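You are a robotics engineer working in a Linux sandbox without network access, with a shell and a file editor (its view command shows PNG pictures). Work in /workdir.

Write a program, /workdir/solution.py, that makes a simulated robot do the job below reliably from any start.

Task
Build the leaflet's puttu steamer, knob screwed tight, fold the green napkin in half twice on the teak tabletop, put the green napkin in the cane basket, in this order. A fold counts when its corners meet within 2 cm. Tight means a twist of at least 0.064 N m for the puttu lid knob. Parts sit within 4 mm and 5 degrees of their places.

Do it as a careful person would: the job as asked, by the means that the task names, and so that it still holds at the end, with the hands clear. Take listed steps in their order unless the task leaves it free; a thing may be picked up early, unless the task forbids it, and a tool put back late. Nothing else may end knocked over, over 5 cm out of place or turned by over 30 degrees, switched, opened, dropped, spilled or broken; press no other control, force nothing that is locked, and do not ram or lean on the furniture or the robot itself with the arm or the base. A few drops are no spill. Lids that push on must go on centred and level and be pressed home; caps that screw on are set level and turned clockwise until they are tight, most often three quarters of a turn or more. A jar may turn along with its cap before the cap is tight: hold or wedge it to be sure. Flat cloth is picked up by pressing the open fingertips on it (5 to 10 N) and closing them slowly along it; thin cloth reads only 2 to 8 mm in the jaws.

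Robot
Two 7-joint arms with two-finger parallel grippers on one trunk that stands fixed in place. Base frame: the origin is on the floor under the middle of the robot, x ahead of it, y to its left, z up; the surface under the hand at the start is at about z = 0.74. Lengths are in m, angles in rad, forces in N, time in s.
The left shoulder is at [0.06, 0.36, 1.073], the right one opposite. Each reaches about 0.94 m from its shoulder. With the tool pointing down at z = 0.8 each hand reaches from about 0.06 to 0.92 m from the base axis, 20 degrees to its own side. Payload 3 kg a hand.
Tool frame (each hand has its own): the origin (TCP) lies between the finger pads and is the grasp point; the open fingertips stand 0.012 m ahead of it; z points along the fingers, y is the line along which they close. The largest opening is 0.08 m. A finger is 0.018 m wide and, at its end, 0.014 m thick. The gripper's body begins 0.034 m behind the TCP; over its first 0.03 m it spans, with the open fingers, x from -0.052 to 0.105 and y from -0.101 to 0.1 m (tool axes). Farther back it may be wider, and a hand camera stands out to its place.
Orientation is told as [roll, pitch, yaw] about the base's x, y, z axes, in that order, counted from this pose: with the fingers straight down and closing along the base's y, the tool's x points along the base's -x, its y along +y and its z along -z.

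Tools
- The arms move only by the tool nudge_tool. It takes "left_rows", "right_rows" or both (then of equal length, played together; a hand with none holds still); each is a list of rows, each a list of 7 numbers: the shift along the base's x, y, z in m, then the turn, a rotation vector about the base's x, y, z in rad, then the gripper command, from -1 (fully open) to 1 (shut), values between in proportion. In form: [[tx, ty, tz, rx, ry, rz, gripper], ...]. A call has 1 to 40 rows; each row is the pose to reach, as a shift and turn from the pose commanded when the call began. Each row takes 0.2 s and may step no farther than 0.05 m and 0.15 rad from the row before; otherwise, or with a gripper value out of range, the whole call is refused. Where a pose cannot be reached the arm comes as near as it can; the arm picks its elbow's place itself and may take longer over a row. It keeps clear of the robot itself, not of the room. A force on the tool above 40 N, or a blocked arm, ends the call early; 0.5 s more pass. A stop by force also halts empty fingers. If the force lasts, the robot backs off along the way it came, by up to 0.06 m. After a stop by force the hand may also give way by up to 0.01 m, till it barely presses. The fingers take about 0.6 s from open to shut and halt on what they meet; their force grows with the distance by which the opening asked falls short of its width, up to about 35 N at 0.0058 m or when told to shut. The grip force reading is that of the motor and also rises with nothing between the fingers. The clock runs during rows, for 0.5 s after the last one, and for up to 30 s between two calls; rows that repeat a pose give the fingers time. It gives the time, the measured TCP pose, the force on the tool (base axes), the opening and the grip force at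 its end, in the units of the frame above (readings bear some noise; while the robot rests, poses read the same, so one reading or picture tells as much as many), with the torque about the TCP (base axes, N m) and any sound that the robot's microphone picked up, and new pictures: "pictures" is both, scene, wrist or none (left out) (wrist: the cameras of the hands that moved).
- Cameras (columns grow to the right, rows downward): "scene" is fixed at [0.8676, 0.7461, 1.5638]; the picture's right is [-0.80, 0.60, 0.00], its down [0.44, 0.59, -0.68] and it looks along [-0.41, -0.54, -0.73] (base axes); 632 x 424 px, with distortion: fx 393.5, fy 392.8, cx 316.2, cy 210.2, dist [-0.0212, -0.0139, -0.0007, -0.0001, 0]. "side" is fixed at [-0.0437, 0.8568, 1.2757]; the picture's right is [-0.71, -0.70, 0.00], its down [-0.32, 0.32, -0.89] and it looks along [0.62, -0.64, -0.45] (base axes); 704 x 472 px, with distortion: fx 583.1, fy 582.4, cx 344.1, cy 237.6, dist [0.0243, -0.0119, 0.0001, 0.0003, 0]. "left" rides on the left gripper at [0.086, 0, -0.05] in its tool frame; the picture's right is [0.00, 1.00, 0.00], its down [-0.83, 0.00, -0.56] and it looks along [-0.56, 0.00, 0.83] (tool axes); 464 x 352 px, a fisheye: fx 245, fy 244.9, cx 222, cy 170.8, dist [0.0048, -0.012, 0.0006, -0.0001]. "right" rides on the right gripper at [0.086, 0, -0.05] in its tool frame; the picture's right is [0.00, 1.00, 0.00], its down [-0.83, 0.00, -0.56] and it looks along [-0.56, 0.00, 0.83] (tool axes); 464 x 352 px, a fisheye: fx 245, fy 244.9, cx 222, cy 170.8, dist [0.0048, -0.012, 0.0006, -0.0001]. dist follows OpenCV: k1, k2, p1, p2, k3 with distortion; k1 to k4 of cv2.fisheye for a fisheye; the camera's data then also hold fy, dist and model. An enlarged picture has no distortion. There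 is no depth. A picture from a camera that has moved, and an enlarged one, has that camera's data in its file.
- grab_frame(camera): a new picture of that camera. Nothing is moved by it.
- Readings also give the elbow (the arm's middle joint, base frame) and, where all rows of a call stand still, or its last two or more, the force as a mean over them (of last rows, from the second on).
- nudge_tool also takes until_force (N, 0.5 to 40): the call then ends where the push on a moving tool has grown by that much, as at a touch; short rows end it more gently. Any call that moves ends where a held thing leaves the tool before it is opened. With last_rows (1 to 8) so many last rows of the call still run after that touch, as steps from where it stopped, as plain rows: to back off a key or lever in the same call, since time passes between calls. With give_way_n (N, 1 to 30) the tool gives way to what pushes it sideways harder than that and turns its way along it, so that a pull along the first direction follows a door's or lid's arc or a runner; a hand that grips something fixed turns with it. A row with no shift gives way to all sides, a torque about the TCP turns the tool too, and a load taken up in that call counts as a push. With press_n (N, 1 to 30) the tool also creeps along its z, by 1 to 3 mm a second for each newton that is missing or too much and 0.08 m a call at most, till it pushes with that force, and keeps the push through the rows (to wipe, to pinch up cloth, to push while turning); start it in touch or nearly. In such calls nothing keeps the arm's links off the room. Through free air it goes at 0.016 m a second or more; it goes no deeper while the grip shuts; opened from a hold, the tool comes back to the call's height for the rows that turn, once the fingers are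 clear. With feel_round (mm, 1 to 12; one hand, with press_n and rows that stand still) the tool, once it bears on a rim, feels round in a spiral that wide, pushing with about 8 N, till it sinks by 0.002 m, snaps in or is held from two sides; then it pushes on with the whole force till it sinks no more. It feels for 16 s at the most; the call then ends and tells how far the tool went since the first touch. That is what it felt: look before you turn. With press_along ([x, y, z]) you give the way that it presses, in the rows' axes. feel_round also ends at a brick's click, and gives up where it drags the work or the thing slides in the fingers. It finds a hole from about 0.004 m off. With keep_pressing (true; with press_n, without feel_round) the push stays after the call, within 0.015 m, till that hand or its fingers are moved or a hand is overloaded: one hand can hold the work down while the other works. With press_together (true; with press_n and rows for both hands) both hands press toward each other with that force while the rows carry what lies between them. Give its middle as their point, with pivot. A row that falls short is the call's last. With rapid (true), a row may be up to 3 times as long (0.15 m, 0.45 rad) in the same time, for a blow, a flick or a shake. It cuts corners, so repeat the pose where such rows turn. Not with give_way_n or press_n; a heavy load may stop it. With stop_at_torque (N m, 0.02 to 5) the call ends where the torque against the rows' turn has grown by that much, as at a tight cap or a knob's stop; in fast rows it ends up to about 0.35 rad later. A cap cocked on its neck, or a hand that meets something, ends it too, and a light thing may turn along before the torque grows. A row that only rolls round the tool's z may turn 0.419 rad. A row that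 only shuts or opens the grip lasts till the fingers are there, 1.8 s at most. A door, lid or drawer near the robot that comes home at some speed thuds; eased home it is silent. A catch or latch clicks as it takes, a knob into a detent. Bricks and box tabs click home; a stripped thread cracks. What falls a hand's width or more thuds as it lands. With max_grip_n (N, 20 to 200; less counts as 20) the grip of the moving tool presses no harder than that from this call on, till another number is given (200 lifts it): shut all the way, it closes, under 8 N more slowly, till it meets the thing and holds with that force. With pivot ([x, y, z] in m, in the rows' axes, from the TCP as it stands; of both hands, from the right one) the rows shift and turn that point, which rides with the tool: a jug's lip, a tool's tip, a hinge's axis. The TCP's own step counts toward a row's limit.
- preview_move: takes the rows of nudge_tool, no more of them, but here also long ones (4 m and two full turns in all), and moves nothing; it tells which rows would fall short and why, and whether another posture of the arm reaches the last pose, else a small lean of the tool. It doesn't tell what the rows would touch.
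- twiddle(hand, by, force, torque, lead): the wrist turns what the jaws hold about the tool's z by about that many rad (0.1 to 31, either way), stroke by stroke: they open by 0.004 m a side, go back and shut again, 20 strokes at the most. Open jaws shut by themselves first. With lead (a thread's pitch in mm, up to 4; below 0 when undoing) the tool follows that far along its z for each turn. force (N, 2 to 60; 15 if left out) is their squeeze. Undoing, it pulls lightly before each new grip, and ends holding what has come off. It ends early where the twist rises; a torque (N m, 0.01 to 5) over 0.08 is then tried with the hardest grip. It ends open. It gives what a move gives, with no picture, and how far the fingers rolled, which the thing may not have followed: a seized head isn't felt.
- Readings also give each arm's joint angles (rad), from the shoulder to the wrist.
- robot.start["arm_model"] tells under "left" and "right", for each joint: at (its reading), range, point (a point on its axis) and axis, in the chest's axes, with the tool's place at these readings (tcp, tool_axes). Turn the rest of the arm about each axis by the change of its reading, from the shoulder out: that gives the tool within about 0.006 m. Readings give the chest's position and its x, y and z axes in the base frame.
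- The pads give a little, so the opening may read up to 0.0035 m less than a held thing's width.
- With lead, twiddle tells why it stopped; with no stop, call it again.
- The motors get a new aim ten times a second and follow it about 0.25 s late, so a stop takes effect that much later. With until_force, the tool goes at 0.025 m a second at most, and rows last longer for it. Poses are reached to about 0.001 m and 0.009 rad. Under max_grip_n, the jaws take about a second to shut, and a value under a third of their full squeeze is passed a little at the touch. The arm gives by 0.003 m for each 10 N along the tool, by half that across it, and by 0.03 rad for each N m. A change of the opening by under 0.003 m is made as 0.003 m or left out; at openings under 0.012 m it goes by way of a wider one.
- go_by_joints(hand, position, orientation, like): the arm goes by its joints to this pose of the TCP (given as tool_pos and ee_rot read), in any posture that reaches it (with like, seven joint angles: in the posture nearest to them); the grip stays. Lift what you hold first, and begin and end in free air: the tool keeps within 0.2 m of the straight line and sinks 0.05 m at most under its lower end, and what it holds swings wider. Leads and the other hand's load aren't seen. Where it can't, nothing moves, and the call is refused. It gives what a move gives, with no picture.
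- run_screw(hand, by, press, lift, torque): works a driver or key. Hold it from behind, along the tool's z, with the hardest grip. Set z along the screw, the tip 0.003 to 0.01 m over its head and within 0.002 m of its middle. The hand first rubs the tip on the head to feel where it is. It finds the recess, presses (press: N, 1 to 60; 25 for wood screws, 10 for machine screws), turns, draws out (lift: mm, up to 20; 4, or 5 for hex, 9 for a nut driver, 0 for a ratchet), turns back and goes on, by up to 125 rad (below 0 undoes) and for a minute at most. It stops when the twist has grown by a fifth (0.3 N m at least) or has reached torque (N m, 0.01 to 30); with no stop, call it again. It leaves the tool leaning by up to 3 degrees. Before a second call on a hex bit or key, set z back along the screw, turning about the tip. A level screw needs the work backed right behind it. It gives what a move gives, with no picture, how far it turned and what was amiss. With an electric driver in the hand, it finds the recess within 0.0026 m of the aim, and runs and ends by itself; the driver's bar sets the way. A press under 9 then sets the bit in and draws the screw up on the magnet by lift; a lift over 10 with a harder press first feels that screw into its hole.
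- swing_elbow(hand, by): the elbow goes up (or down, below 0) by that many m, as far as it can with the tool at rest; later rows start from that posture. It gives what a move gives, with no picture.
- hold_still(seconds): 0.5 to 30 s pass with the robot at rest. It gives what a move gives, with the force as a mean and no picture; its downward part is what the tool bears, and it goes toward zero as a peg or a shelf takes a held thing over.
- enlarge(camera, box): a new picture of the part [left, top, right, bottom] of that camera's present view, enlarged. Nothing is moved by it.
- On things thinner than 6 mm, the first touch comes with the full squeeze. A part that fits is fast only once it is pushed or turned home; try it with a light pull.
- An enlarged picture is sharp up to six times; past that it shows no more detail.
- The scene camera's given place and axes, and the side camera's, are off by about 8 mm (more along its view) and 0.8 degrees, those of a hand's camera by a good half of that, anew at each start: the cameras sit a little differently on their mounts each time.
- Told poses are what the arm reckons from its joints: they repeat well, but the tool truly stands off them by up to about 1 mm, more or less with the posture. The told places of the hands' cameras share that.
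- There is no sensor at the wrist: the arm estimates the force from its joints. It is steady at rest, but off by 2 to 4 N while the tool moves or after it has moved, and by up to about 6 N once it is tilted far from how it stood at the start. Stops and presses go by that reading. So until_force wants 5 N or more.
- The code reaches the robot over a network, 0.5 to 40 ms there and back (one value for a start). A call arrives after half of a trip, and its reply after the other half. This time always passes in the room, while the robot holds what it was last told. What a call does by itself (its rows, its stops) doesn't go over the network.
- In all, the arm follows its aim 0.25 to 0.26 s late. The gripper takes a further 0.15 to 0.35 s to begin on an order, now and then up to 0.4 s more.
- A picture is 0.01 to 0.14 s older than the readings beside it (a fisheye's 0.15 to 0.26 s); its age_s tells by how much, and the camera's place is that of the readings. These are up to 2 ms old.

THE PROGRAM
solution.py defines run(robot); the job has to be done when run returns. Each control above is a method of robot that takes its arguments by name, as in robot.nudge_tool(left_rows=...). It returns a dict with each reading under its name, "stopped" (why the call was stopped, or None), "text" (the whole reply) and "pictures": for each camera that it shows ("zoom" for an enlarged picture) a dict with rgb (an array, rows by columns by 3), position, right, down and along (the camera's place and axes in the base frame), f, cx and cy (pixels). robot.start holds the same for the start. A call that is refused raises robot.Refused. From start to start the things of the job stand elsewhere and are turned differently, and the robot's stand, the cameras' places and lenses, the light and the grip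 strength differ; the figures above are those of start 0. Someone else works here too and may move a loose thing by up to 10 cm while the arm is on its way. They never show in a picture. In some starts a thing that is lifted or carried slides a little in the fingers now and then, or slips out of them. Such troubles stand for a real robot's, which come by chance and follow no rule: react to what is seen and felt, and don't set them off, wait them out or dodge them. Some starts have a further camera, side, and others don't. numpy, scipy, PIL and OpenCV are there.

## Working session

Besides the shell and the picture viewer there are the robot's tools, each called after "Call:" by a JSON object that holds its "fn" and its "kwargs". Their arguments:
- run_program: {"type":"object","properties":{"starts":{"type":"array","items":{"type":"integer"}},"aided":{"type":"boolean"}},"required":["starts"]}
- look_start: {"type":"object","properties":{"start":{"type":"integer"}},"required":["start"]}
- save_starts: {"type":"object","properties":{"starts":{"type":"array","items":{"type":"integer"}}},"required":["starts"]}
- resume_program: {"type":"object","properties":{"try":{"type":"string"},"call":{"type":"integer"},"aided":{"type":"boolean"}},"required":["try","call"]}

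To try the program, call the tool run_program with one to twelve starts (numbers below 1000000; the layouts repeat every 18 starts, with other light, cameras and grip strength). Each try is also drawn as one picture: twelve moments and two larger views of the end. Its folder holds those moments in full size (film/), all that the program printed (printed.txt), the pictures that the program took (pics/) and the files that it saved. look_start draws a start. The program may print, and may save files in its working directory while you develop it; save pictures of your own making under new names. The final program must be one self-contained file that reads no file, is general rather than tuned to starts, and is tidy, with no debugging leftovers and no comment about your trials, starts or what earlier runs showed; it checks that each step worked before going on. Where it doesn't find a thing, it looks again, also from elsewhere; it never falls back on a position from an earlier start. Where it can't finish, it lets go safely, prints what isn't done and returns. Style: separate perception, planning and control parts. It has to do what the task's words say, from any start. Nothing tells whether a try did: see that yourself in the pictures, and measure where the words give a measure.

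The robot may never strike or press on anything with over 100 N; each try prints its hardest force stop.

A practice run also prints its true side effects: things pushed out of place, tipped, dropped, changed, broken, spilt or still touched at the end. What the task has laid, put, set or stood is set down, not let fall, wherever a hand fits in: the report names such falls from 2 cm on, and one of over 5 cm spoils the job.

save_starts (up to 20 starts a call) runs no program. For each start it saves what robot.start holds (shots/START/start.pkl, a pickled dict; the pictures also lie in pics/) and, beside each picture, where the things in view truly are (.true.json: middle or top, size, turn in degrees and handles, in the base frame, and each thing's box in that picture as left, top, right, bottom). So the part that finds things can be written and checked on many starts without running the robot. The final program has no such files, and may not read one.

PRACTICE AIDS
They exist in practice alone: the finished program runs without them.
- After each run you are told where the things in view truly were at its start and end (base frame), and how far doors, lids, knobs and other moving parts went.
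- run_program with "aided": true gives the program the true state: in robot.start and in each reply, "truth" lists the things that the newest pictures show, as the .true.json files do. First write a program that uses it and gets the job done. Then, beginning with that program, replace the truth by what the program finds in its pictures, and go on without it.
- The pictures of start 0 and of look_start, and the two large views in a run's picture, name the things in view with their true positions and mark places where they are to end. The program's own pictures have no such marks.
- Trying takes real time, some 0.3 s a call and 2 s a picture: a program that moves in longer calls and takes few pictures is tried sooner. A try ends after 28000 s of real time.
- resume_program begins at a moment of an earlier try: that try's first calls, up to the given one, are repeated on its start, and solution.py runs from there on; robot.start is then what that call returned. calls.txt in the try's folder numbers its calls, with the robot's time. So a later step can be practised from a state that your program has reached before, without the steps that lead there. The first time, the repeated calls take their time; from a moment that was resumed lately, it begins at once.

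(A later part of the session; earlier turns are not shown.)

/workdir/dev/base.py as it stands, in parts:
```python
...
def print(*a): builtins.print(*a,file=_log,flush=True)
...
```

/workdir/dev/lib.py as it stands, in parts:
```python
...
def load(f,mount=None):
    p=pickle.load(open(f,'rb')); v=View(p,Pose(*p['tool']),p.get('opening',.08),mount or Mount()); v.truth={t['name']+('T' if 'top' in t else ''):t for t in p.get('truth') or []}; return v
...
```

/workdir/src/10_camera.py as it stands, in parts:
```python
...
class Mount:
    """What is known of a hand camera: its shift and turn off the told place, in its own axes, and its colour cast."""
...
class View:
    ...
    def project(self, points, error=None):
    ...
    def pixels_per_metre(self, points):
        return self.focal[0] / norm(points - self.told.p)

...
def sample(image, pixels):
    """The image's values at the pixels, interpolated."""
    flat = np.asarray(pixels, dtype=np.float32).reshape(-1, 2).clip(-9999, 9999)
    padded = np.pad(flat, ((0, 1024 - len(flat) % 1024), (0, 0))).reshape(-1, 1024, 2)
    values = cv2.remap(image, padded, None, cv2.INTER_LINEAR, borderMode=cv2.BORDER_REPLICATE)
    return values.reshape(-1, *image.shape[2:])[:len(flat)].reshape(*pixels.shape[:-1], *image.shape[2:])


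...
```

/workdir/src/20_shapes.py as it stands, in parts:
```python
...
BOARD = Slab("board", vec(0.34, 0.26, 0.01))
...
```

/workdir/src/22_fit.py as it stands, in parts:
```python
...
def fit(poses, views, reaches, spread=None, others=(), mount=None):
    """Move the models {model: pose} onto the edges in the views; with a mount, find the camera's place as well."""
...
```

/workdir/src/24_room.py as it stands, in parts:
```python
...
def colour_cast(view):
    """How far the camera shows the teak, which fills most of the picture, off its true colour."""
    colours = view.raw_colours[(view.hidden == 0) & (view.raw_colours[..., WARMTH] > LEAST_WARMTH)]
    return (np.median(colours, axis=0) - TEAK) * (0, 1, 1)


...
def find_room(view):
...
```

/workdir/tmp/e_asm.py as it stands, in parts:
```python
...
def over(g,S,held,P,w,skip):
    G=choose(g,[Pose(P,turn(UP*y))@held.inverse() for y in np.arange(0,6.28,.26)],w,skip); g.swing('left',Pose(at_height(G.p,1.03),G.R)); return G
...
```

```bash
cd /workdir; cat dev/dbg.py tmp/c_common.py dev/exp.sh dev/lib.py dev/t_room.py; ls dev tmp runs
```

```text
import builtins, pickle, time, json, os
np.set_printoptions(precision=4,suppress=True,linewidth=170)
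_log=open('log.txt','w'); T0=time.time()
def log(*a): builtins.print(*a,file=_log,flush=True)
TRUTH={}
_call=Rig.call
def _note(r):
    for t in r.get('truth') or []: TRUTH[t['name']+('T' if 'top' in t else '')]=t
def call(s,control,**k):
    r=_call(s,control,**k); _note(r); s.ncall=getattr(s,'ncall',0)+1
    odd=[l for l in r['text'].split('\n') if not l.startswith(('time','left_','right_','chest','left joints allow','right joints allow','taken','stops so far')) and 'cx and cy' not in l]
    if odd: log('  #%d t=%s'%(s.ncall,s.readings['time']),control,' | '.join(odd)[:400])
    return r
Rig.call=call
def state(g,h,tag=''):
    r=g.readings; log(tag,h,'#%d'%g.ncall,'t',r['time'],'real %.0f'%(time.time()-T0),'p',g.pose(h).p,'rot',r[h+'_ee_rot'],'F',g.force(h),'w',g.width(h),'gf',r[h+'_grasp_force'],'q',np.round(g.joints(h),2))
def keep(name,v):
    v=pickle.loads(pickle.dumps({k:(x.p,x.R) if isinstance(x,Pose) else x for k,x in vars(v).items() if k not in('raw_colours','hidden','mount')}|{'error':v.mount.error,'cast':v.mount.cast,'truth':dict(TRUTH)}))
    pickle.dump(v,open(name+'.vw','wb'))
def _project(c,P):
    A=np.array([c['right'],c['down'],c['along']]); q=(np.array(P)-c['position'])@A.T
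    return np.stack([c['cx']+c['f']*q[:,0]/q[:,2],c['cy']+c['f']*q[:,1]/q[:,2]],1)
_cams={}
def zoom_at(g,name,P,rad,cam='scene'):
    if cam not in _cams: _cams[cam]=g.robot.start['pictures'].get(cam) or g.call('grab_frame',camera=cam)['pictures'][cam]
    c=_cams[cam]; H,W=c['rgb'].shape[:2]; u=_project(c,np.array([P]))[0]; k=c['f']*rad/norm(np.array(P)-c['position'])
    try: p=g.call('enlarge',camera=cam,box=[int(x) for x in (max(0,u[0]-k),max(0,u[1]-k),min(W,u[0]+k),min(H,u[1]+k))])['pictures']['zoom']; cv2.imwrite(name+'.png',p['rgb'][:,:,::-1])
    except StepFailed: pass
def guarded(f):
    def run(robot):
        import traceback
        P=Pilot(robot); P.rig.ncall=0; _note(robot.start)
        try: f(P)
        except Exception: log(traceback.format_exc())
        log('end t %s real %.0f'%(P.rig.readings['time'],time.time()-T0))
    return run
NAMES={POT:'puttu pot',NOZZLE:'steam nozzle',CUP:'puttu cup',SIEVE:'sieve disc',LID:'puttu cup lid',KNOB:'puttu lid knob'}
def tpose(S):
    t=TRUTH[NAMES[S]]; R=turn(UP*np.radians(t['yaw'])); c=np.array(t['centre'])
    return Pose(c-R@[.0245 if S is CUP else 0,0,S.height/2],R)
def tlog(tag,*Ss):
    for S in Ss:
        t=TRUTH[NAMES[S]]; log(' ',tag,S.name,'foot',tpose(S).p,'yaw',t['yaw'],'tilt',t['tilt'])
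def cd(tag):
    if 'green napkin' not in TRUTH: return
    c=np.array(TRUTH['green napkin']['own_corners']); log(tag,'dist',{f'{i}{j}':round(1000*norm(c[i]-c[j])) for i,j in itertools.combinations(range(4),2)},c.tolist())
    return c
def draw_nap(N,view,truth=None,marks=()):
    P=N.plan; im=sample(view.rgb,view.project(P.grid))[:,:,::-1].copy(); I=lambda p:tuple(np.round(P.cells(np.array(p))).astype(int))
    for p,h in zip(N.outline,N.hem_likeness):
        cv2.circle(im,I(p),1,(255,80,0) if h>.3 else (0,0,0),-1)
    for t in N.tips:
        if t.likeness>.3: cv2.putText(im,'%.2f'%t.likeness,I(t.p-.025*t.inward-[0,.02,0]),0,.7,(0,255,255),2)
        if t.likeness>.55:
            for w in (1,-1): cv2.circle(im,I(N.run(t.index,w*N.hem_length(t,w))),6,(255,0,255),2)
    if truth and 'green napkin' in truth:
      for i,c in enumerate(truth['green napkin']['own_corners']): cv2.circle(im,I(c),4,(0,0,255),-1); cv2.putText(im,'%d:%d'%(i,round(c[2]*1000-741)),I(np.array(c)+[.022,.004,0]),0,.6,(80,80,255),2)
    for m in marks: cv2.drawMarker(im,I(m),(255,255,0),0,22,2)
    cv2.putText(im,'%.2f'%N.share,(5,im.shape[0]-8),0,.8,(255,255,255),2)
    return im[::-1,::-1] if 0 else im
def restore(P,s):
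    g=P.rig; R=P.room; D=SAVED[s]; TRUTH.update({k:v for k,v in D['truth'].items() if k not in TRUTH})
    P.mount.cast=np.array(D['cast']); P.mount.error=np.array(D['error'])
    t=TRUTH['teak tabletopT']['top']; R.front=t[0]-.39; R.ends=(t[1]-.7775,t[1]+.7775)
    def fp(n,off): t=TRUTH[n]; return frame(at_height(t['centre'],TABLE),np.radians(t['yaw']+off))
    R.board=fp('yellow prep board',90); R.basket=fp('cane basket',90); R.leaflet=fp('puttu steamer leaflet',90)@frame(vec(-.0965,0,0),0)
    R.parts={S:tpose(S) for S in PARTS if NAMES[S] in TRUTH}; c=np.array(TRUTH['green napkin']['corners']+TRUTH['green napkin']['own_corners']); R.napkin=c*[1,1,0]+[0,0,TABLE]
def closeup(P,name,p,d=.2,el=.5,r=.06,yaws=ALL_ROUND):
    try: v=P.look(np.array([p]),r,(d,d+.04),(el,el+.15,el+.3),yaws); cv2.imwrite(name+'.png',v.rgb[:,:,::-1])
    except StepFailed as e: log('closeup',name,e)
def survey(P):
    g=P.rig; P.park('right'); g.swing('left',viewpoint(vec(.56,.2,.74),.58,np.pi,1.5,.1)); g.wait(.5)
    o=P.picture(); P.mount.cast=colour_cast(o); R=find_room(o); vars(P.room).update(vars(R)); R=P.room; keep('over',o)
    R.parts[POT]=Pose(R.board.p+UP*.01,np.eye(3)); pts=R.board@(BOARD.corners*(1.15,1.5,1)); V=[]
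    for i,y in enumerate((np.pi,-1.2,.9)):
        V.append(P.look(pts,.02,(.42,.38,.46),(1.2,1.35,1.05),y+np.arange(-2,3)*.2)); keep('s%d'%i,V[-1])
    R.board=fit({BOARD:R.board},[o]+V,(.012,.008,.005,.003,.002,.0015),mount=P.mount)[BOARD]
    N=find_room(o); R.front,R.basket,R.leaflet=N.front,N.basket,N.leaflet; log('mount',P.mount.error*1000,'front',R.front,R.ends)
    plan=whole_table(o); R.napkin=plan.outline(napkin_patch(plan))[::10]
    R.parts={S:tpose(S) for S in PARTS}
def move_pot(P):
    g=P.rig; R=P.room; L='left'; site=building_site(P.space()); S=P.space([POT]); pot=R.parts[POT]; log('site',site,'board',R.board.p)
    ys=ALL_ROUND; a=[Pose(pot.p+UP*.082,pointing_down(y)) for y in ys]; b=[Pose(site+UP*.082,pointing_down(y)) for y in ys]
    ea,eb=S.ease(L,a,.05)[0],S.ease(L,b,.05)[0]; i=np.argmax(np.minimum(ea,eb)); log('ease',ea[i],eb[i])
    g.jaws([L],.01); P.travel(L,a[i].raised(.06)); g.move(L,a[i],speed=.08); g.jaws([L],.03,.04,.05,.08)
    g.move(L,a[i].raised(.15)); g.move(L,at:=b[i].raised(.15)); g.move(L,b[i].raised(.015)); g.follow({L:[b[i].raised(-.015)]},until_force=6)
    g.jaws([L],.015); g.move(L,b[i].raised(.12)); g.jaws([L],.08)
    c=Pose(site,np.eye(3)); R.parts[POT]=c
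SH={'n':0,'tag':'a'}
_look=Folder.look
def look(F):
    N=_look(F); SH['n']+=1; name=SH['name']='n%02d%s'%(SH['n'],SH['tag']); SH['N']=N
    keep(name,F.view); cd(name); cv2.imwrite(name+'.png',draw_nap(N,F.view,TRUTH))
    log(name,'share %.2f flat %.2f'%(N.share,N.flatness),'call',F.rig.ncall,'t',F.rig.readings['time'],'real %.0f'%(time.time()-T0),'rect',bounding_rectangle(N.outline)[1]); return N
Folder.look=look
_co=Folder.carry_out
def carry_out(F,C):
    name=SH['name']; H=C.hang; im=draw_nap(SH['N'],F.view,TRUTH,[q.p for q in H.pinches]); fl=(H.pinches[0].R[:,0]@(H.pinches[0].p-SH['N'].middle))<0
    log(' PLAN',name,'n',len(H.pinches),'span %.3f'%H.span,'flip',fl,'lean',H.lean,'end',C.end.p,'ang %.0f sweep %.0f'%(np.degrees(heading(C.end.R[:,0])),np.degrees(C.sweep)),{h[0]:(i,int(np.sign(y))) for h,(i,y) in C.grips.items()})
    cv2.putText(im,'%s %.0f'%('FLIP' if fl else 'unfl',np.degrees(heading(C.end.R[:,0]))),(90,im.shape[0]-8),0,.8,(255,255,255),2); cv2.imwrite(name+'.png',im)
    try: _co(F,C)
    except StepFailed as e: log(' FAILED',e); raise
Folder.carry_out=carry_out
_taut=Folder.draw_taut
def taut(s,c,span):
    r=_taut(s,c,span); log('  taut %.3f -> %.3f'%(c.hang.span,r)); return r
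Folder.draw_taut=taut
_pinch=Folder.pinch
def pinch(s,p,o):
    try: _pinch(s,p,o)
    finally: log('  pinch',[s.rig.width(h) for h in p],'call',s.rig.ncall)
Folder.pinch=pinch
def near(F,name):
    try:
        v=F.pilot.look(F.room.napkin,.03,(.3,.34),(1.5,1.35)); keep(name,v)
    except StepFailed as e: log('near',e)
def cycle(F):
    SH['tag']='a'; N=F.spread(); S=F.pilot.space()
    F.carry_out(plan_first_fold(S,N)); SH['tag']='b'; N=F.look()
    C=plan_second_fold(S,N); F.carry_out(C); SH['tag']='c'; N=F.look(); near(F,SH['name']+'_near')
    F.carry_out(plan_stowing(S,N,C.end)); SH['tag']='d'; N=F.look(); near(F,SH['name']+'_near')
#!/bin/bash
# solution.py = all sources + debug helpers + experiment from stdin
cd /workdir; cat src/*.py dev/dbg.py - > solution.py; python3 -m py_compile solution.py
import glob,os,pickle,json,time,sys
exec(''.join(open(f).read() for f in sorted(glob.glob('/workdir/src/*.py'))))
np.set_printoptions(precision=4,suppress=True,linewidth=170)
def start(s): return pickle.load(open(f'/workdir/shots/{s}/start.pkl','rb'))
class FakeRobot:
    Refused=Exception
    def __init__(s,n): s.start=start(n)
def load(f,mount=None):
    p=pickle.load(open(f,'rb')); v=View(p,Pose(*p['tool']),p.get('opening',.08),mount or Mount()); v.truth={t['name']+('T' if 'top' in t else ''):t for t in p.get('truth') or []}; return v
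NAMES={POT:'puttu pot',NOZZLE:'steam nozzle',CUP:'puttu cup',SIEVE:'sieve disc',LID:'puttu cup lid',KNOB:'puttu lid knob'}
def middle(part,pose): return pose@vec(.0245*(part is CUP),0,part.height/2)
def draw(v,poses,k=2):
    im=cv2.resize(v.rgb[:,:,::-1],None,fx=k,fy=k,interpolation=cv2.INTER_CUBIC)
    for m,q in poses.items():
        e=Edges(m,q,v,.001)
        for u,a in zip(v.project(q@e.points),e.agreement): cv2.circle(im,tuple(np.round((u+.5)*k-.5).astype(int)),1,(0,int(255*a),int(255*(1-a))),-1)
    return im
def vload(f):
    d=pickle.load(open(f,'rb')); v=View.__new__(View); v.mount=Mount(d.pop('error'),d.pop('cast'))
    for k,x in d.items(): setattr(v,k,Pose(*x) if k in('told','tool') else x)
    return v
exec(open('/workdir/dev/lib.py').read())
for d in sorted(glob.glob('runs/027_*'))[int(sys.argv[1])::int(sys.argv[2])]:
    t0=time.time(); M=Mount(); o=load(d+'/over.pkl',M); V=[load(d+'/s%d.pkl'%i,M) for i in range(3)]; T=V[-1].truth; M.cast=colour_cast(o)
    R=find_room(o); R.board=fit({BOARD:R.board},[o]+V,(.012,.008,.005,.003,.002,.0015),mount=M)[BOARD]; e1=M.error.copy(); R=replace(find_room(o),board=R.board)
    yaw=lambda q:np.degrees(heading(q.R[:,0])); dy=lambda q,t:(yaw(q)-t['yaw']+45)%90-45
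    s='%s front %.0f end %.0f board %s %.1f basket %s %.1f'%(d[-2:],1000*(R.front-T['teak tabletopT']['top'][0]+.39),1000*(R.ends[1]-T['teak tabletopT']['top'][1]-.7775),np.round(1000*(R.board.p-T['yellow prep board']['centre'])[:2]),dy(R.board,T['yellow prep board']),np.round(1000*(R.basket.p-T['cane basketT']['top'])[:2]),dy(R.basket,T['cane basketT']))
    L=T.get('puttu steamer leaflet'); s+=' leaflet '+(str(R.leaflet and np.round(R.leaflet.p,2)) if not L or not R.leaflet else '%s %.1f'%(np.round(1000*(R.leaflet@vec(.0965,0,0)-L['centre'])[:2]),dy(R.leaflet,L)))
    ms={}
    for P in (POT,LID,NOZZLE,CUP,SIEVE,KNOB):
        q,ms[P]=find_part(P,V,R)
        if q: R.parts[P]=q
    F=fit({BOARD:R.board,**R.parts},V+[o],FINE,mount=M)
    print(s,'\n   mount',np.round(e1*1000,1),np.round(M.error*1000,1),'%.0fs'%(time.time()-t0))
    print('   '+' | '.join('%s %.2f %s t%d/%d'%(P.name,ms[P],np.round(1000*(middle(P,F[P])-T[NAMES[P]]['centre'])).astype(int),np.degrees(angle_between(F[P].axis,UP)),T[NAMES[P]]['tilt']) if P in F else P.name+' NONE' for P in PARTS),flush=True)
    cv2.imwrite('tmp/r%s.png'%d[-2:],np.hstack([draw(v,F)[:760] for v in V]))
dev:
base.py
dbg.py
exp.sh
fake.py
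lib.py
mk.sh
nap_draw.py
plaid.py
prof.py
saved.py
seq.py
sub.py
sum.py
t_cal.py
t_col.py
t_lay.py
t_lays.py
t_leaf.py
t_nap.py
t_plan.py
t_room.py
t_wall.py
tile.py

runs:
002_start7
003_start4
004_start4
005_start3
005_start4
005_start9
006_start0
006_start12
006_start15
006_start16
006_start17
006_start4
006_start6
006_start9
007_start5
008_start12
008_start16
008_start17
008_start4
008_start9
009_start12
009_start16
009_start4
009_start9
010_start4
011_start4
012_start0
012_start11
012_start16
012_start5
012_start6
012_start9
013_start0
013_start5
013_start6
013_start9
014_start0
015_start0
016_start4
017_start4
018_start4
019_start4
020_start4
021_start4
022_start0
022_start16
022_start3
022_start4
022_start6
022_start9
023_start16
024_start16
025_start16
026_start16
027_start19
027_start20
027_start21
027_start22
027_start23
027_start26
027_start28
027_start30
027_start31
027_start32
027_start33
027_start35
028_start0
028_start1
028_start13
028_start16
028_start2
028_start3
028_start4
028_start9
029_start9
030_start16
031_start0
032_start9
033_start9
034_start0
034_start1
034_start11
034_start13
034_start16
034_start2
034_start3
034_start4
034_start5
034_start6
034_start7
034_start9
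035_start3
036_start9
037_start9
038_start9

tmp:
a.png
c_common.py
dry
dry.py
e.py
e1.py
e2.py
e3.py
e4.py
e_asm.py
e_cloth.py
e_fold.py
log.txt
n_009_start16_l1.png
n_009_start4_l1.png
n_009_start9_l1.png
n_017_start4_t0.png
n_017_start4_t1.png
n_022_start16_a0.png
n_022_start16_a1.png
n_022_start16_a2.png
n_022_start16_a3.png
n_022_start16_a4.png
n_022_start16_a5.png
n_022_start4_a0.png
n_022_start4_a1.png
n_022_start4_a2.png
n_022_start4_a3.png
n_022_start9_a1.png
n_022_start9_a2.png
n_025_start16_b1.png
n_025_start16_b2.png
n_025_start16_b3.png
o0
o1
p0.png
p1.png
p2.png
p3.png
p_scene.png
p_side.png
r19.png
r20.png
r21.png
r22.png
r23.png
r26.png
r28.png
r30.png
r31.png
r32.png
r33.png
r35.png
saved.py
sheet0.png
sheet1.png
sheet2.png
t0.txt
t1.txt
t2.txt
t3.txt
```

```bash
cd /workdir; cat tmp/e_asm.py | head -150; cat dev/fake.py tmp/dry.py dev/sum.py dev/tile.py
```

```text
def obst(skip):
    pts=[tpose(S)@S.surface for S in PARTS if S not in skip]
    if 'puttu steamer leaflet' not in TRUTH: return np.concatenate(pts)
    t=TRUTH['puttu steamer leaflet']; R=turn(UP*np.radians(t['yaw']))
    a,b=np.meshgrid(np.arange(-.21,.211,.01),np.arange(-1,1.01,.05))
    pts.append(at_height(t['centre'],.74)+np.c_[a.ravel(),.0965*b.ravel(),.265*(1-abs(b.ravel()))]@R.T)
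    return np.concatenate(pts)
def choose(g,cands,w,skip):
    c=hand_clearance(cands,hand_boxes(w),obst(skip)); m=np.minimum(g.arms['left'].margin(cands),g.arms['left'].margin([q.raised(.12) for q in cands]))
    i=int(np.argmax(np.minimum(c,.02)*20+np.minimum(m,.3)+.05*m-10*(m<.02))); log('choose',i,c[i],m[i]); return cands[i]
def pick(g,S,locs,w):
    P=tpose(S); G=choose(g,[P@l for l in locs],w,[S]); g.swing('left',Pose(at_height(G.p,1.0),G.R)); g.jaws({'left':w},.2)
    g.move('left',G.raised(.03)); g.move('left',G,speed=.06); snap(g,S.name+'_pre','left'); g.jaws({'left':0},.8); state(g,'left','grasp '+S.name)
    held=g.pose('left').inverse()@P
    g.move('left',Pose(at_height(G.p,1.02),G.R)); snap(g,S.name+'_held','left'); zoom_at(g,S.name+'_heldz','left',(g.pose('left')@held)@[0,0,S.height/2],S.radius*1.4+.005)
    tlog('held',S); log('  expected',(g.pose('left')@held).p); return held
def over(g,S,held,P,w,skip):
    G=choose(g,[Pose(P,turn(UP*y))@held.inverse() for y in np.arange(0,6.28,.26)],w,skip); g.swing('left',Pose(at_height(G.p,1.03),G.R)); return G
def axial(h): return [Pose(UP*h,pointing_down(y)) for y in np.arange(0,6.28,.26)]
def look(g,name,P,rad=.09):
    zoom_at(g,name,'right',P,rad)
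@guarded
def run(g):
    V={(.541,.308):0,(.574,.43):1,(.529,.281):2,(.572,.367):3,(.536,.422):4,(.469,.363):5}[which()]; log('variant',V)
    L='left'; pot=tpose(POT).p
    c=[view_pose(pot+UP*.14,.33,y,e) for y in (1.,1.2,1.4,1.6) for e in (.1,.2,.3)]; m=g.arms['right'].margin(c); g.swing('right',c[int(np.argmax(np.minimum(m,.2)))]); state(g,'right')
    g.swing(L,Pose(pot+UP*.3,pointing_down(np.pi/2+.9))) if 0 else None; snap(g,'r0','right')
    if V==9:
        g.swing(L,Pose(pot+UP*.3,pointing_down(0))); snap(g,'hand0','right'); zoom_at(g,'hand1','right',pot+UP*.35,.14); state(g,L)
        g.swing(L,Pose(pot+UP*.3,pointing_down(-np.pi/2))); zoom_at(g,'hand2','right',pot+UP*.35,.14); state(g,L)
    held=pick(g,NOZZLE,axial(.040),.04); G=over(g,NOZZLE,held,pot+UP*.098,.04,[NOZZLE])
    g.move(L,G.raised(.02)); look(g,'n_over',pot+UP*.12,.06); g.move(L,G.raised(.005),speed=.05)
    g.follow({L:[G.raised(-.02)]},until_force=6); state(g,L,'nozzle down'); g.jaws({L:.04}); g.move(L,g.pose(L).raised(.1)); look(g,'n_on',pot+UP*.12,.06); tlog('on',POT,NOZZLE)
    top_=tpose(NOZZLE).p+UP*.044
    if V in(0,3,5): locs=[Pose(vec(.062,0,.051),pointing_down(y)) for y in (0,np.pi)]; w=.035
    elif V in(1,4): locs=[Pose(toward(a)*.0405+UP*.057,pointing_down(a+y)) for a in np.arange(.8,5.5,.26) for y in (np.pi/2,-np.pi/2)]; w=.025
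    else: locs=axial(.05); w=.02
    if V==2:
        P=tpose(CUP); G=choose(g,[P@l for l in locs],w,[CUP]); g.swing(L,Pose(at_height(G.p,1.0),G.R)); g.jaws({L:w},.2); g.move(L,G,speed=.1); g.jaws({L:.08},1.4); state(g,L,'inside')
        held=g.pose(L).inverse()@P; g.move(L,Pose(at_height(G.p,1.02),G.R)); snap(g,'cup_held',L); tlog('held',CUP)
    else: held=pick(g,CUP,locs,w)
    G=over(g,CUP,held,top_,w,[CUP]); g.move(L,G.raised(.01)); look(g,'c_over',top_+UP*.01,.06); tlog('over',CUP)
    g.follow({L:[G.raised(-.03)]},until_force=6); state(g,L,'cup touch'); look(g,'c_touch',top_+UP*.01,.06); tlog('touch',CUP,NOZZLE)
    if V not in(0,3,5):
      for n in (10,16,22,30):
        r=g.play({L:[(g.pose(L),g.opening[L])]*5},press_n=n); state(g,L,'press %d'%n); look(g,'c_p%d'%n,top_+UP*.01,.06); tlog('press',CUP)
        if 'click' in r['text']: break
    g.jaws({L:w}); g.move(L,g.pose(L).raised(.1)); look(g,'c_on',top_+UP*.01,.08); tlog('on',POT,NOZZLE,CUP)
    if V in(0,3,4,5):
        C=tpose(CUP).p; g.jaws({L:0}); g.move(L,Pose(C+UP*.12,g.pose(L).R)); g.move(L,Pose(C+UP*.045,g.pose(L).R),speed=.1)
        g.follow({L:[Pose(C+UP*.0,g.pose(L).R)]},until_force=6); state(g,L,'floor touch')
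        for n in (10,16,22,30):
            r=g.play({L:[(g.pose(L),0)]*5},press_n=n); state(g,L,'press %d'%n)
        g.move(L,g.pose(L).raised(.13)); look(g,'c_on2',top_+UP*.01,.08); tlog('on',POT,NOZZLE,CUP)
    C=tpose(CUP).p
    held=pick(g,SIEVE,axial(.028),.03); G=over(g,SIEVE,held,C+UP*.02,.02,[SIEVE]); g.move(L,G.raised(.06)); g.move(L,G.raised(.008),speed=.06)
    g.follow({L:[G.raised(-.02)]},until_force=6); state(g,L,'sieve down'); g.jaws({L:.022}); g.move(L,g.pose(L).raised(.12)); snap(g,'s_on',L); tlog('on',CUP,SIEVE)
    held=pick(g,LID,axial(.0355),.035); G=over(g,LID,held,C+UP*.056,.035,[LID]); g.move(L,G.raised(.015)); 
    g.follow({L:[G.raised(-.02)]},until_force=6); state(g,L,'lid down'); g.jaws({L:.035}); g.move(L,g.pose(L).raised(.1)); look(g,'l_on',C+UP*.06,.06); tlog('on',CUP,LID)
    D=tpose(LID).p
    held=pick(g,KNOB,axial(.018),.04); G=over(g,KNOB,held,D+UP*.04,.04,[KNOB]); g.move(L,G.raised(.005),within=.0004); look(g,'k_over',D+UP*.045,.03); snap(g,'k_overh',L); tlog('over',KNOB,LID)
    g.follow({L:[G.raised(-.02)]},until_force=6); state(g,L,'knob down'); look(g,'k_touch',D+UP*.045,.03); tlog('touch',KNOB,LID)
    for i in range(4):
        r=g.call('twiddle',hand=L,by=[3,3,6,6][i],force=20,torque=.1,lead=1.0); state(g,L,'twiddle'); look(g,'k_t%d'%i,D+UP*.045,.03); tlog('tw',KNOB,LID,CUP,NOZZLE,POT)
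    g.opening[L]=.04; g.move(L,g.pose(L).raised(.1)); look(g,'end',pot+UP*.12,.13)
# kinematic stand-in for dry runs (needs the solution's names in scope)
import pickle
class Fake:
    class Refused(Exception): pass
    def __init__(s,n):
        s.start=pickle.load(open(f'/workdir/shots/{n}/start.pkl','rb')); s.g=Rig.__new__(Rig); s.r=dict(s.start); s.g.readings=s.r
        chest=Pose(np.array(s.r["chest position"]),np.array(s.r["chest axes"]).T); s.arms={h:ArmModel(s.start['arm_model'][h],chest) for h in HANDS}; s.held=lambda h,o:max(o,.002)
    def put(s,h,q):
        s.r[h+'_tool_pos']=q.p.tolist(); s.r[h+'_ee_rot']=Rotation.from_matrix(q.R@FINGERS_DOWN).as_euler('xyz').tolist(); s.r[h+'_joint angles']=s.arms[h].solve([q])[0][0].tolist()
    def reply(s,dt,stop=None):
        s.r['time']=round(s.r['time']+dt,1); return {k:v for k,v in s.r.items() if k not in('pictures','arm_model','truth')}|{'stopped':stop,'text':'','pictures':s.start['pictures']}
    def nudge_tool(s,**k):
        for h in HANDS:
            if h+'_rows' not in k: continue
            a=np.array(k[h+'_rows']); p=np.r_[np.zeros((1,7)),a]; assert 1<=len(a)<=40 and np.abs(a[:,6]).max()<=1
            if norm(np.diff(p[:,:3],axis=0)).max()>.05: raise s.Refused('step too long')
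            Rs=Rotation.from_rotvec(p[:,3:6])
            if (Rs[1:]*Rs[:-1].inv()).magnitude().max()>(.15 if norm(p[:,:5]).max()>.02 else .23): raise s.Refused('turn too long')
            s.put(h,s.g.pose(h).nudged(a[-1,:6])); s.r[h+'_grip_width']=s.held(h,(1-a[-1,6])*.04)
        return s.reply(.2*len(a)+.5,'stopped in row 1 (left hand): the force on the tool changed by as much as was asked' if 'until_force' in k else None)
    def go_by_joints(s,hand,position,orientation,like):
        s.put(hand,Pose(np.array(position),Rotation.from_euler('xyz',orientation).as_matrix()@FINGERS_DOWN)); return s.reply(2.5)
    def hold_still(s,seconds): return s.reply(seconds+.5)
    def grab_frame(s,camera): return s.reply(0)
    def enlarge(s,camera,box): r=s.reply(0); r['pictures']={'zoom':s.start['pictures'][camera]}; return r
import os; os.makedirs('/workdir/tmp/dry',exist_ok=True); os.chdir('/workdir/tmp/dry')
exec(open('/workdir/solution.py').read()); exec(open('/workdir/dev/fake.py').read())
src=open('/workdir/dev/lib.py').read(); exec(src[src.index('def vload'):])
src=open('/workdir/dev/t_lays.py').read(); exec(src[src.index('def room_of'):src.index('if __name__')])
files=iter(['028_start9/a0','028_start9/a4','028_start9/a5','028_start9/a6','032_start9/b0','032_start9/b1','032_start9/b2'])
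P=Pilot(Fake(9)); P.rig.ncall=0
def _look(F):
    F.view=v=vload('/workdir/runs/%s.vw'%next(files)); TRUTH.update(v.truth); vars(P.room).update(vars(room_of(TRUTH))); N=nap(v,P.room); P.room.napkin=N.outline[::10]
    P.look(P.room.napkin,.07,(.52,.46),(1.5,1.35,1.2)); return N
cycle(Folder(P))
import sys,glob,re
for d in sorted(glob.glob('/workdir/runs/%s_start*'%sys.argv[1]),key=lambda d:int(d.split('start')[-1])):
    out=[]
    for l in open(d+'/log.txt'):
        m=re.match(r'(n\d+)([a-d]) dist (\{.*?\})',l)
        if m: D=eval(m[3])
        m=re.match(r'(n\d+)([a-d]) share (\S+) flat (\S+)',l)
        if m:
            v=sorted(D.values())
            out.append({'a':'%s:%s%s'%(m[1][1:],m[3][1:],'/'+m[4][1:] if float(m[4]) else ''),'b':'B(%d,%d)'%(v[0],v[1]),'c':'C(%d)'%v[-1],'d':'D(%d)'%v[-1]}[m[2]])
        if 'FAILED' in l: out.append('!'+l.strip()[:70]+'!')
        if '40 N' in l: out.append('!40N '+l.split()[0])
        if l.startswith(('end','Traceback')) or 'Error' in l: out.append(l.strip())
    print(d.split('start')[-1],' '.join(out))
#!/usr/bin/env python3
import sys,cv2,numpy as np,os
cols=int(sys.argv[1]); W=int(sys.argv[2]); fs=[f for f in sys.argv[3:] if os.path.exists(f)]
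ims=[]; cv2.imwrite('/workdir/tmp/a.png',np.zeros((8,8,3),np.uint8))
if not fs: sys.exit('no files')
for f in fs:
    im=cv2.imread(f); h,w=im.shape[:2]; im=cv2.resize(im,(W,int(h*W/w)),interpolation=cv2.INTER_AREA if W<w else cv2.INTER_CUBIC)
    cv2.putText(im,os.path.basename(f)[:-4],(4,16),0,.5,(255,255,0),1); ims.append(im)
rows=[]
for i in range(0,len(ims),cols):
    r=ims[i:i+cols]; H=max(x.shape[0] for x in r)
    r=[np.pad(x,((0,H-x.shape[0]),(0,0),(0,0))) for x in r]; r+=[np.zeros_like(r[0])]*(cols-len(r)); rows.append(np.hstack(r))
cv2.imwrite('/workdir/tmp/a.png',np.vstack(rows))
```

```bash
cd /workdir; (python3 dev/t_room.py 0 2 > tmp/t0.txt 2>&1 & python3 dev/t_room.py 1 2 > tmp/t1.txt 2>&1; wait); cat tmp/t0.txt tmp/t1.txt
```

```text
19 front -7 end -54 board [-0.  2.] 0.4 basket [-3. -2.] 0.2 leaflet [-2. -2.] -1.0 
   mount [ 3.8  1.2 -2.9 -2.   6.2  2.3] [ 4.8  1.3 -2.7 -2.   4.2  1.8] 4s
   pot 0.55 [ 0  5 -3] t1/0 | nozzle 0.61 [1 3 0] t2/0 | cup 0.58 [ 1  4 -2] t4/0 | sieve 0.64 [-2  2  0] t21/25 | lid 0.52 [-1  0 -3] t2/0 | knob 0.37 [-3  0 -9] t86/0
21 front -1 end 6 board [2. 1.] -0.0 basket [11. -9.] 2.0 leaflet [3. 1.] 1.4 
   mount [ 2.7 -1.2  4.7  0.6  4.6  0.3] [ 2.5 -2.3  4.4 -2.   4.3  2.7] 5s
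   pot 0.51 [ 7  0 -3] t4/0 | nozzle 0.60 [ 5  1 -2] t6/0 | cup 0.47 [ 4  0 -3] t2/0 | sieve 0.46 [-1  2 -1] t2/0 | lid 0.59 [ 0 -1 -2] t13/14 | knob 0.34 [227 -23  10] t81/0
23 front -7 end 10 board [-2.  2.] -0.1 basket [1. 1.] 0.5 leaflet [-3.  3.] -0.3 
   mount [  1.3  -0.5  10.3  -4.   -0.9 -13.3] [  1.8  -1.1  10.3  -5.2  -1.9 -13.4] 5s
   pot 0.61 [ 1 -5 -1] t8/0 | nozzle 0.66 [ 0  1 -2] t0/0 | cup 0.59 [0 1 0] t0/0 | sieve 0.62 [-3  3 -1] t4/0 | lid 0.62 [-3  0 -1] t1/0 | knob 0.44 [ 134 -361   -3] t19/0
28 front -3 end -20 board [1. 3.] 0.0 basket [10. -2.] 0.7 leaflet [-1.  5.] 0.6 
   mount [-0.3  0.4  6.  -3.1  1.1 -6.6] [ 0.4 -0.1  5.8 -4.3 -1.  -5.4] 5s
   pot 0.58 [ 2  1 -1] t10/13 | nozzle 0.62 [3 3 0] t1/0 | cup 0.60 [0 5 0] t4/0 | sieve 0.65 [ 1  4 -1] t4/0 | lid 0.57 [ 0  3 -1] t1/0 | knob 0.43 [ 2  2 -7] t18/0
31 front -3 end 8 board [ 1. -0.] 0.2 basket [ 6. -4.] 0.9 leaflet [-2. -1.] 0.4 
   mount [-1.7  2.1 -2.3 -5.8  6.8 -1.8] [-2.5  1.1 -2.7 -7.8  7.5 -0.3] 5s
   pot 0.63 [ 4 -6 -1] t6/0 | nozzle 0.57 [ 3  0 -3] t4/0 | cup 0.58 [ 3 -2 -1] t1/0 | sieve 0.60 [ 2  1 -2] t1/0 | lid 0.56 [ 0 -1 -2] t3/0 | knob 0.53 [ 1  1 -3] t4/89
33 front -5 end -2 board [ 1. -2.] 0.2 basket [ 8. -2.] -0.0 leaflet [-0. -2.] -0.2 
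   mount [ 2.9 -3.   8.   1.8  6.2 -1.2] [ 2.6 -4.4  8.1 -1.1  5.9  1.3] 5s
   pot 0.55 [ 2 -3 -5] t0/0 | nozzle 0.65 [ 3 -1  0] t4/0 | cup 0.58 [ 3 -1 -2] t1/0 | sieve 0.68 [ 2 -2 -2] t2/0 | lid 0.57 [ 0 -3 -3] t1/0 | knob 0.52 [  83 -305   -5] t46/0
20 front -5 end 8 board [1. 2.] 0.1 basket [ 3. -3.] 0.3 leaflet [-2. -1.] -0.5 
   mount [ 4.7  1.1 12.8 -4.2  5.9  0.4] [ 4.8  0.8 12.9 -4.6  5.6  1.1] 4s
   pot 0.57 [ 3 -3 -2] t5/0 | nozzle 0.45 [ 1  4 -2] t15/18 | cup 0.57 [2 2 1] t2/0 | sieve 0.54 [ 0  2 -3] t4/0 | lid 0.54 [ 0  1 -1] t2/0 | knob 0.41 [ 4 -1 -6] t79/0
22 front -3 end 8 board [ 0. -2.] -0.1 basket [ 3. -5.] 0.5 leaflet [-0. -2.] -0.3 
   mount [-0.5 -3.1  4.7  3.2  4.6 -7.9] [-1.1 -3.8  4.6  1.6  5.3 -5.4] 5s
   pot 0.62 [ 2 -8 -2] t6/0 | nozzle 0.71 [ 1 -3 -1] t2/0 | cup 0.65 [-1 -1 -1] t2/0 | sieve 0.74 [-1 -1  0] t1/0 | lid 0.70 [-1 -2 -1] t1/0 | knob 0.45 [-2 -2 -4] t68/0
26 front -5 end 6 board [-2. -1.] 0.7 basket [ 8. -8.] 0.3 leaflet [-3.  2.] 0.6 
   mount [  4.3   3.2  -7.8 -11.2   4.5 -15.2] [  4.9   2.1  -7.7 -13.2   3.  -15.5] 7s
   pot 0.54 [-1  0 -5] t2/0 | nozzle 0.62 [ 0 -1 -1] t15/18 | cup 0.50 [-4 -4 -1] t64/65 | sieve 0.66 [-2  2  0] t5/0 | lid 0.53 [-4 -3 -2] t3/0 | knob 0.48 [ -53 -193    0] t26/180
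30 front -3 end 8 board [ 0. -1.] 0.5 basket [ 9. -5.] 0.8 leaflet [0. 0.] 0.2 
   mount [-0.  -2.5 -5.2  0.7 -1.7 -8.4] [-0.7 -4.  -5.  -2.7 -1.  -7.1] 5s
   pot 0.58 [ 1 -1 -4] t0/0 | nozzle 0.69 [ 2 -1 -1] t1/0 | cup 0.67 [0 1 0] t3/0 | sieve 0.74 [1 2 0] t23/25 | lid 0.72 [-1  1 -1] t1/0 | knob 0.68 [ 0 -1 -2] t16/32
32 front -5 end -30 board [ 1. -2.] 0.6 basket [ 5. -5.] 0.4 leaflet [-3. -2.] 0.5 
   mount [ 2.7 -0.8  7.5  2.8 -2.1  1.5] [ 3.5 -1.2  7.5  2.2 -4.4  0.7] 5s
   pot 0.59 [ 2 -7 -3] t6/0 | nozzle 0.59 [ 2  1 -2] t15/19 | cup 0.66 [3 1 0] t5/0 | sieve 0.62 [ 0 -1 -1] t4/0 | lid 0.57 [ 0 -3 -2] t3/0 | knob 0.40 [ 0  4 -3] t18/0
35 front -5 end 4 board [1. 2.] 0.6 basket [ 4. -0.] 0.7 leaflet [-0.  3.] 0.4 
   mount [ -0.9  -1.2  10.3   1.8   9.9 -16.8] [ -0.9  -1.1  10.6   2.2  10.  -17.6] 5s
   pot 0.62 [ 3  1 -5] t0/0 | nozzle 0.68 [ 3  1 -2] t14/16 | cup 0.56 [-1  0 -1] t66/65 | sieve 0.74 [0 3 0] t3/0 | lid 0.67 [ 0  2 -1] t1/0 | knob 0.49 [ 0 -3 -6] t86/0
```

```bash
cd /workdir; cat > dev/t_knob.py <<'EOF'
exec(open('/workdir/dev/lib.py').read())
rows=[]
for d in sorted(glob.glob('runs/027_*')):
    M=Mount(); o=load(d+'/over.pkl',M); V=[load(d+'/s%d.pkl'%i,M) for i in range(3)]; T=V[-1].truth; M.cast=colour_cast(o)
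    R=find_room(o); R.board=fit({BOARD:R.board},[o]+V,(.012,.008,.005,.003,.002,.0015),mount=M)[BOARD]
    c=np.array(T['puttu lid knob']['centre']); ims=[]
    for v in V:
        u=v.project(c); k=.04*v.pixels_per_metre(c); x,y=np.meshgrid(np.linspace(-k,k,150),np.linspace(-k,k,150))
        ims.append(sample(v.rgb,np.dstack([x,y])+u)[:,:,::-1])
    im=np.hstack(ims).copy(); cv2.putText(im,d[-2:]+' %d'%T['puttu lid knob']['tilt'],(3,14),0,.5,(0,0,255),1); rows.append(im)
    print(d,V[0].rgb.shape,V[0].pixels_per_metre(c))
cv2.imwrite('tmp/a.png',np.vstack([np.hstack(rows[i:i+3]) for i in range(0,12,3)]))
EOF
python3 dev/t_knob.py
```

```text
runs/027_start19 (464, 464, 3) 499.5512523755796
runs/027_start20 (464, 464, 3) 638.3200916573738
runs/027_start21 (464, 464, 3) 525.53170109686
runs/027_start22 (464, 464, 3) 499.7318382480134
runs/027_start23 (464, 464, 3) 503.0227036748123
runs/027_start26 (464, 464, 3) 607.5648729526469
runs/027_start28 (464, 464, 3) 499.66333148742314
runs/027_start30 (464, 464, 3) 459.1323805011613
runs/027_start31 (464, 464, 3) 492.22109388714364
runs/027_start32 (464, 464, 3) 558.0966417903288
runs/027_start33 (464, 464, 3) 625.2285379387681
runs/027_start35 (464, 464, 3) 478.2155183179293
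```

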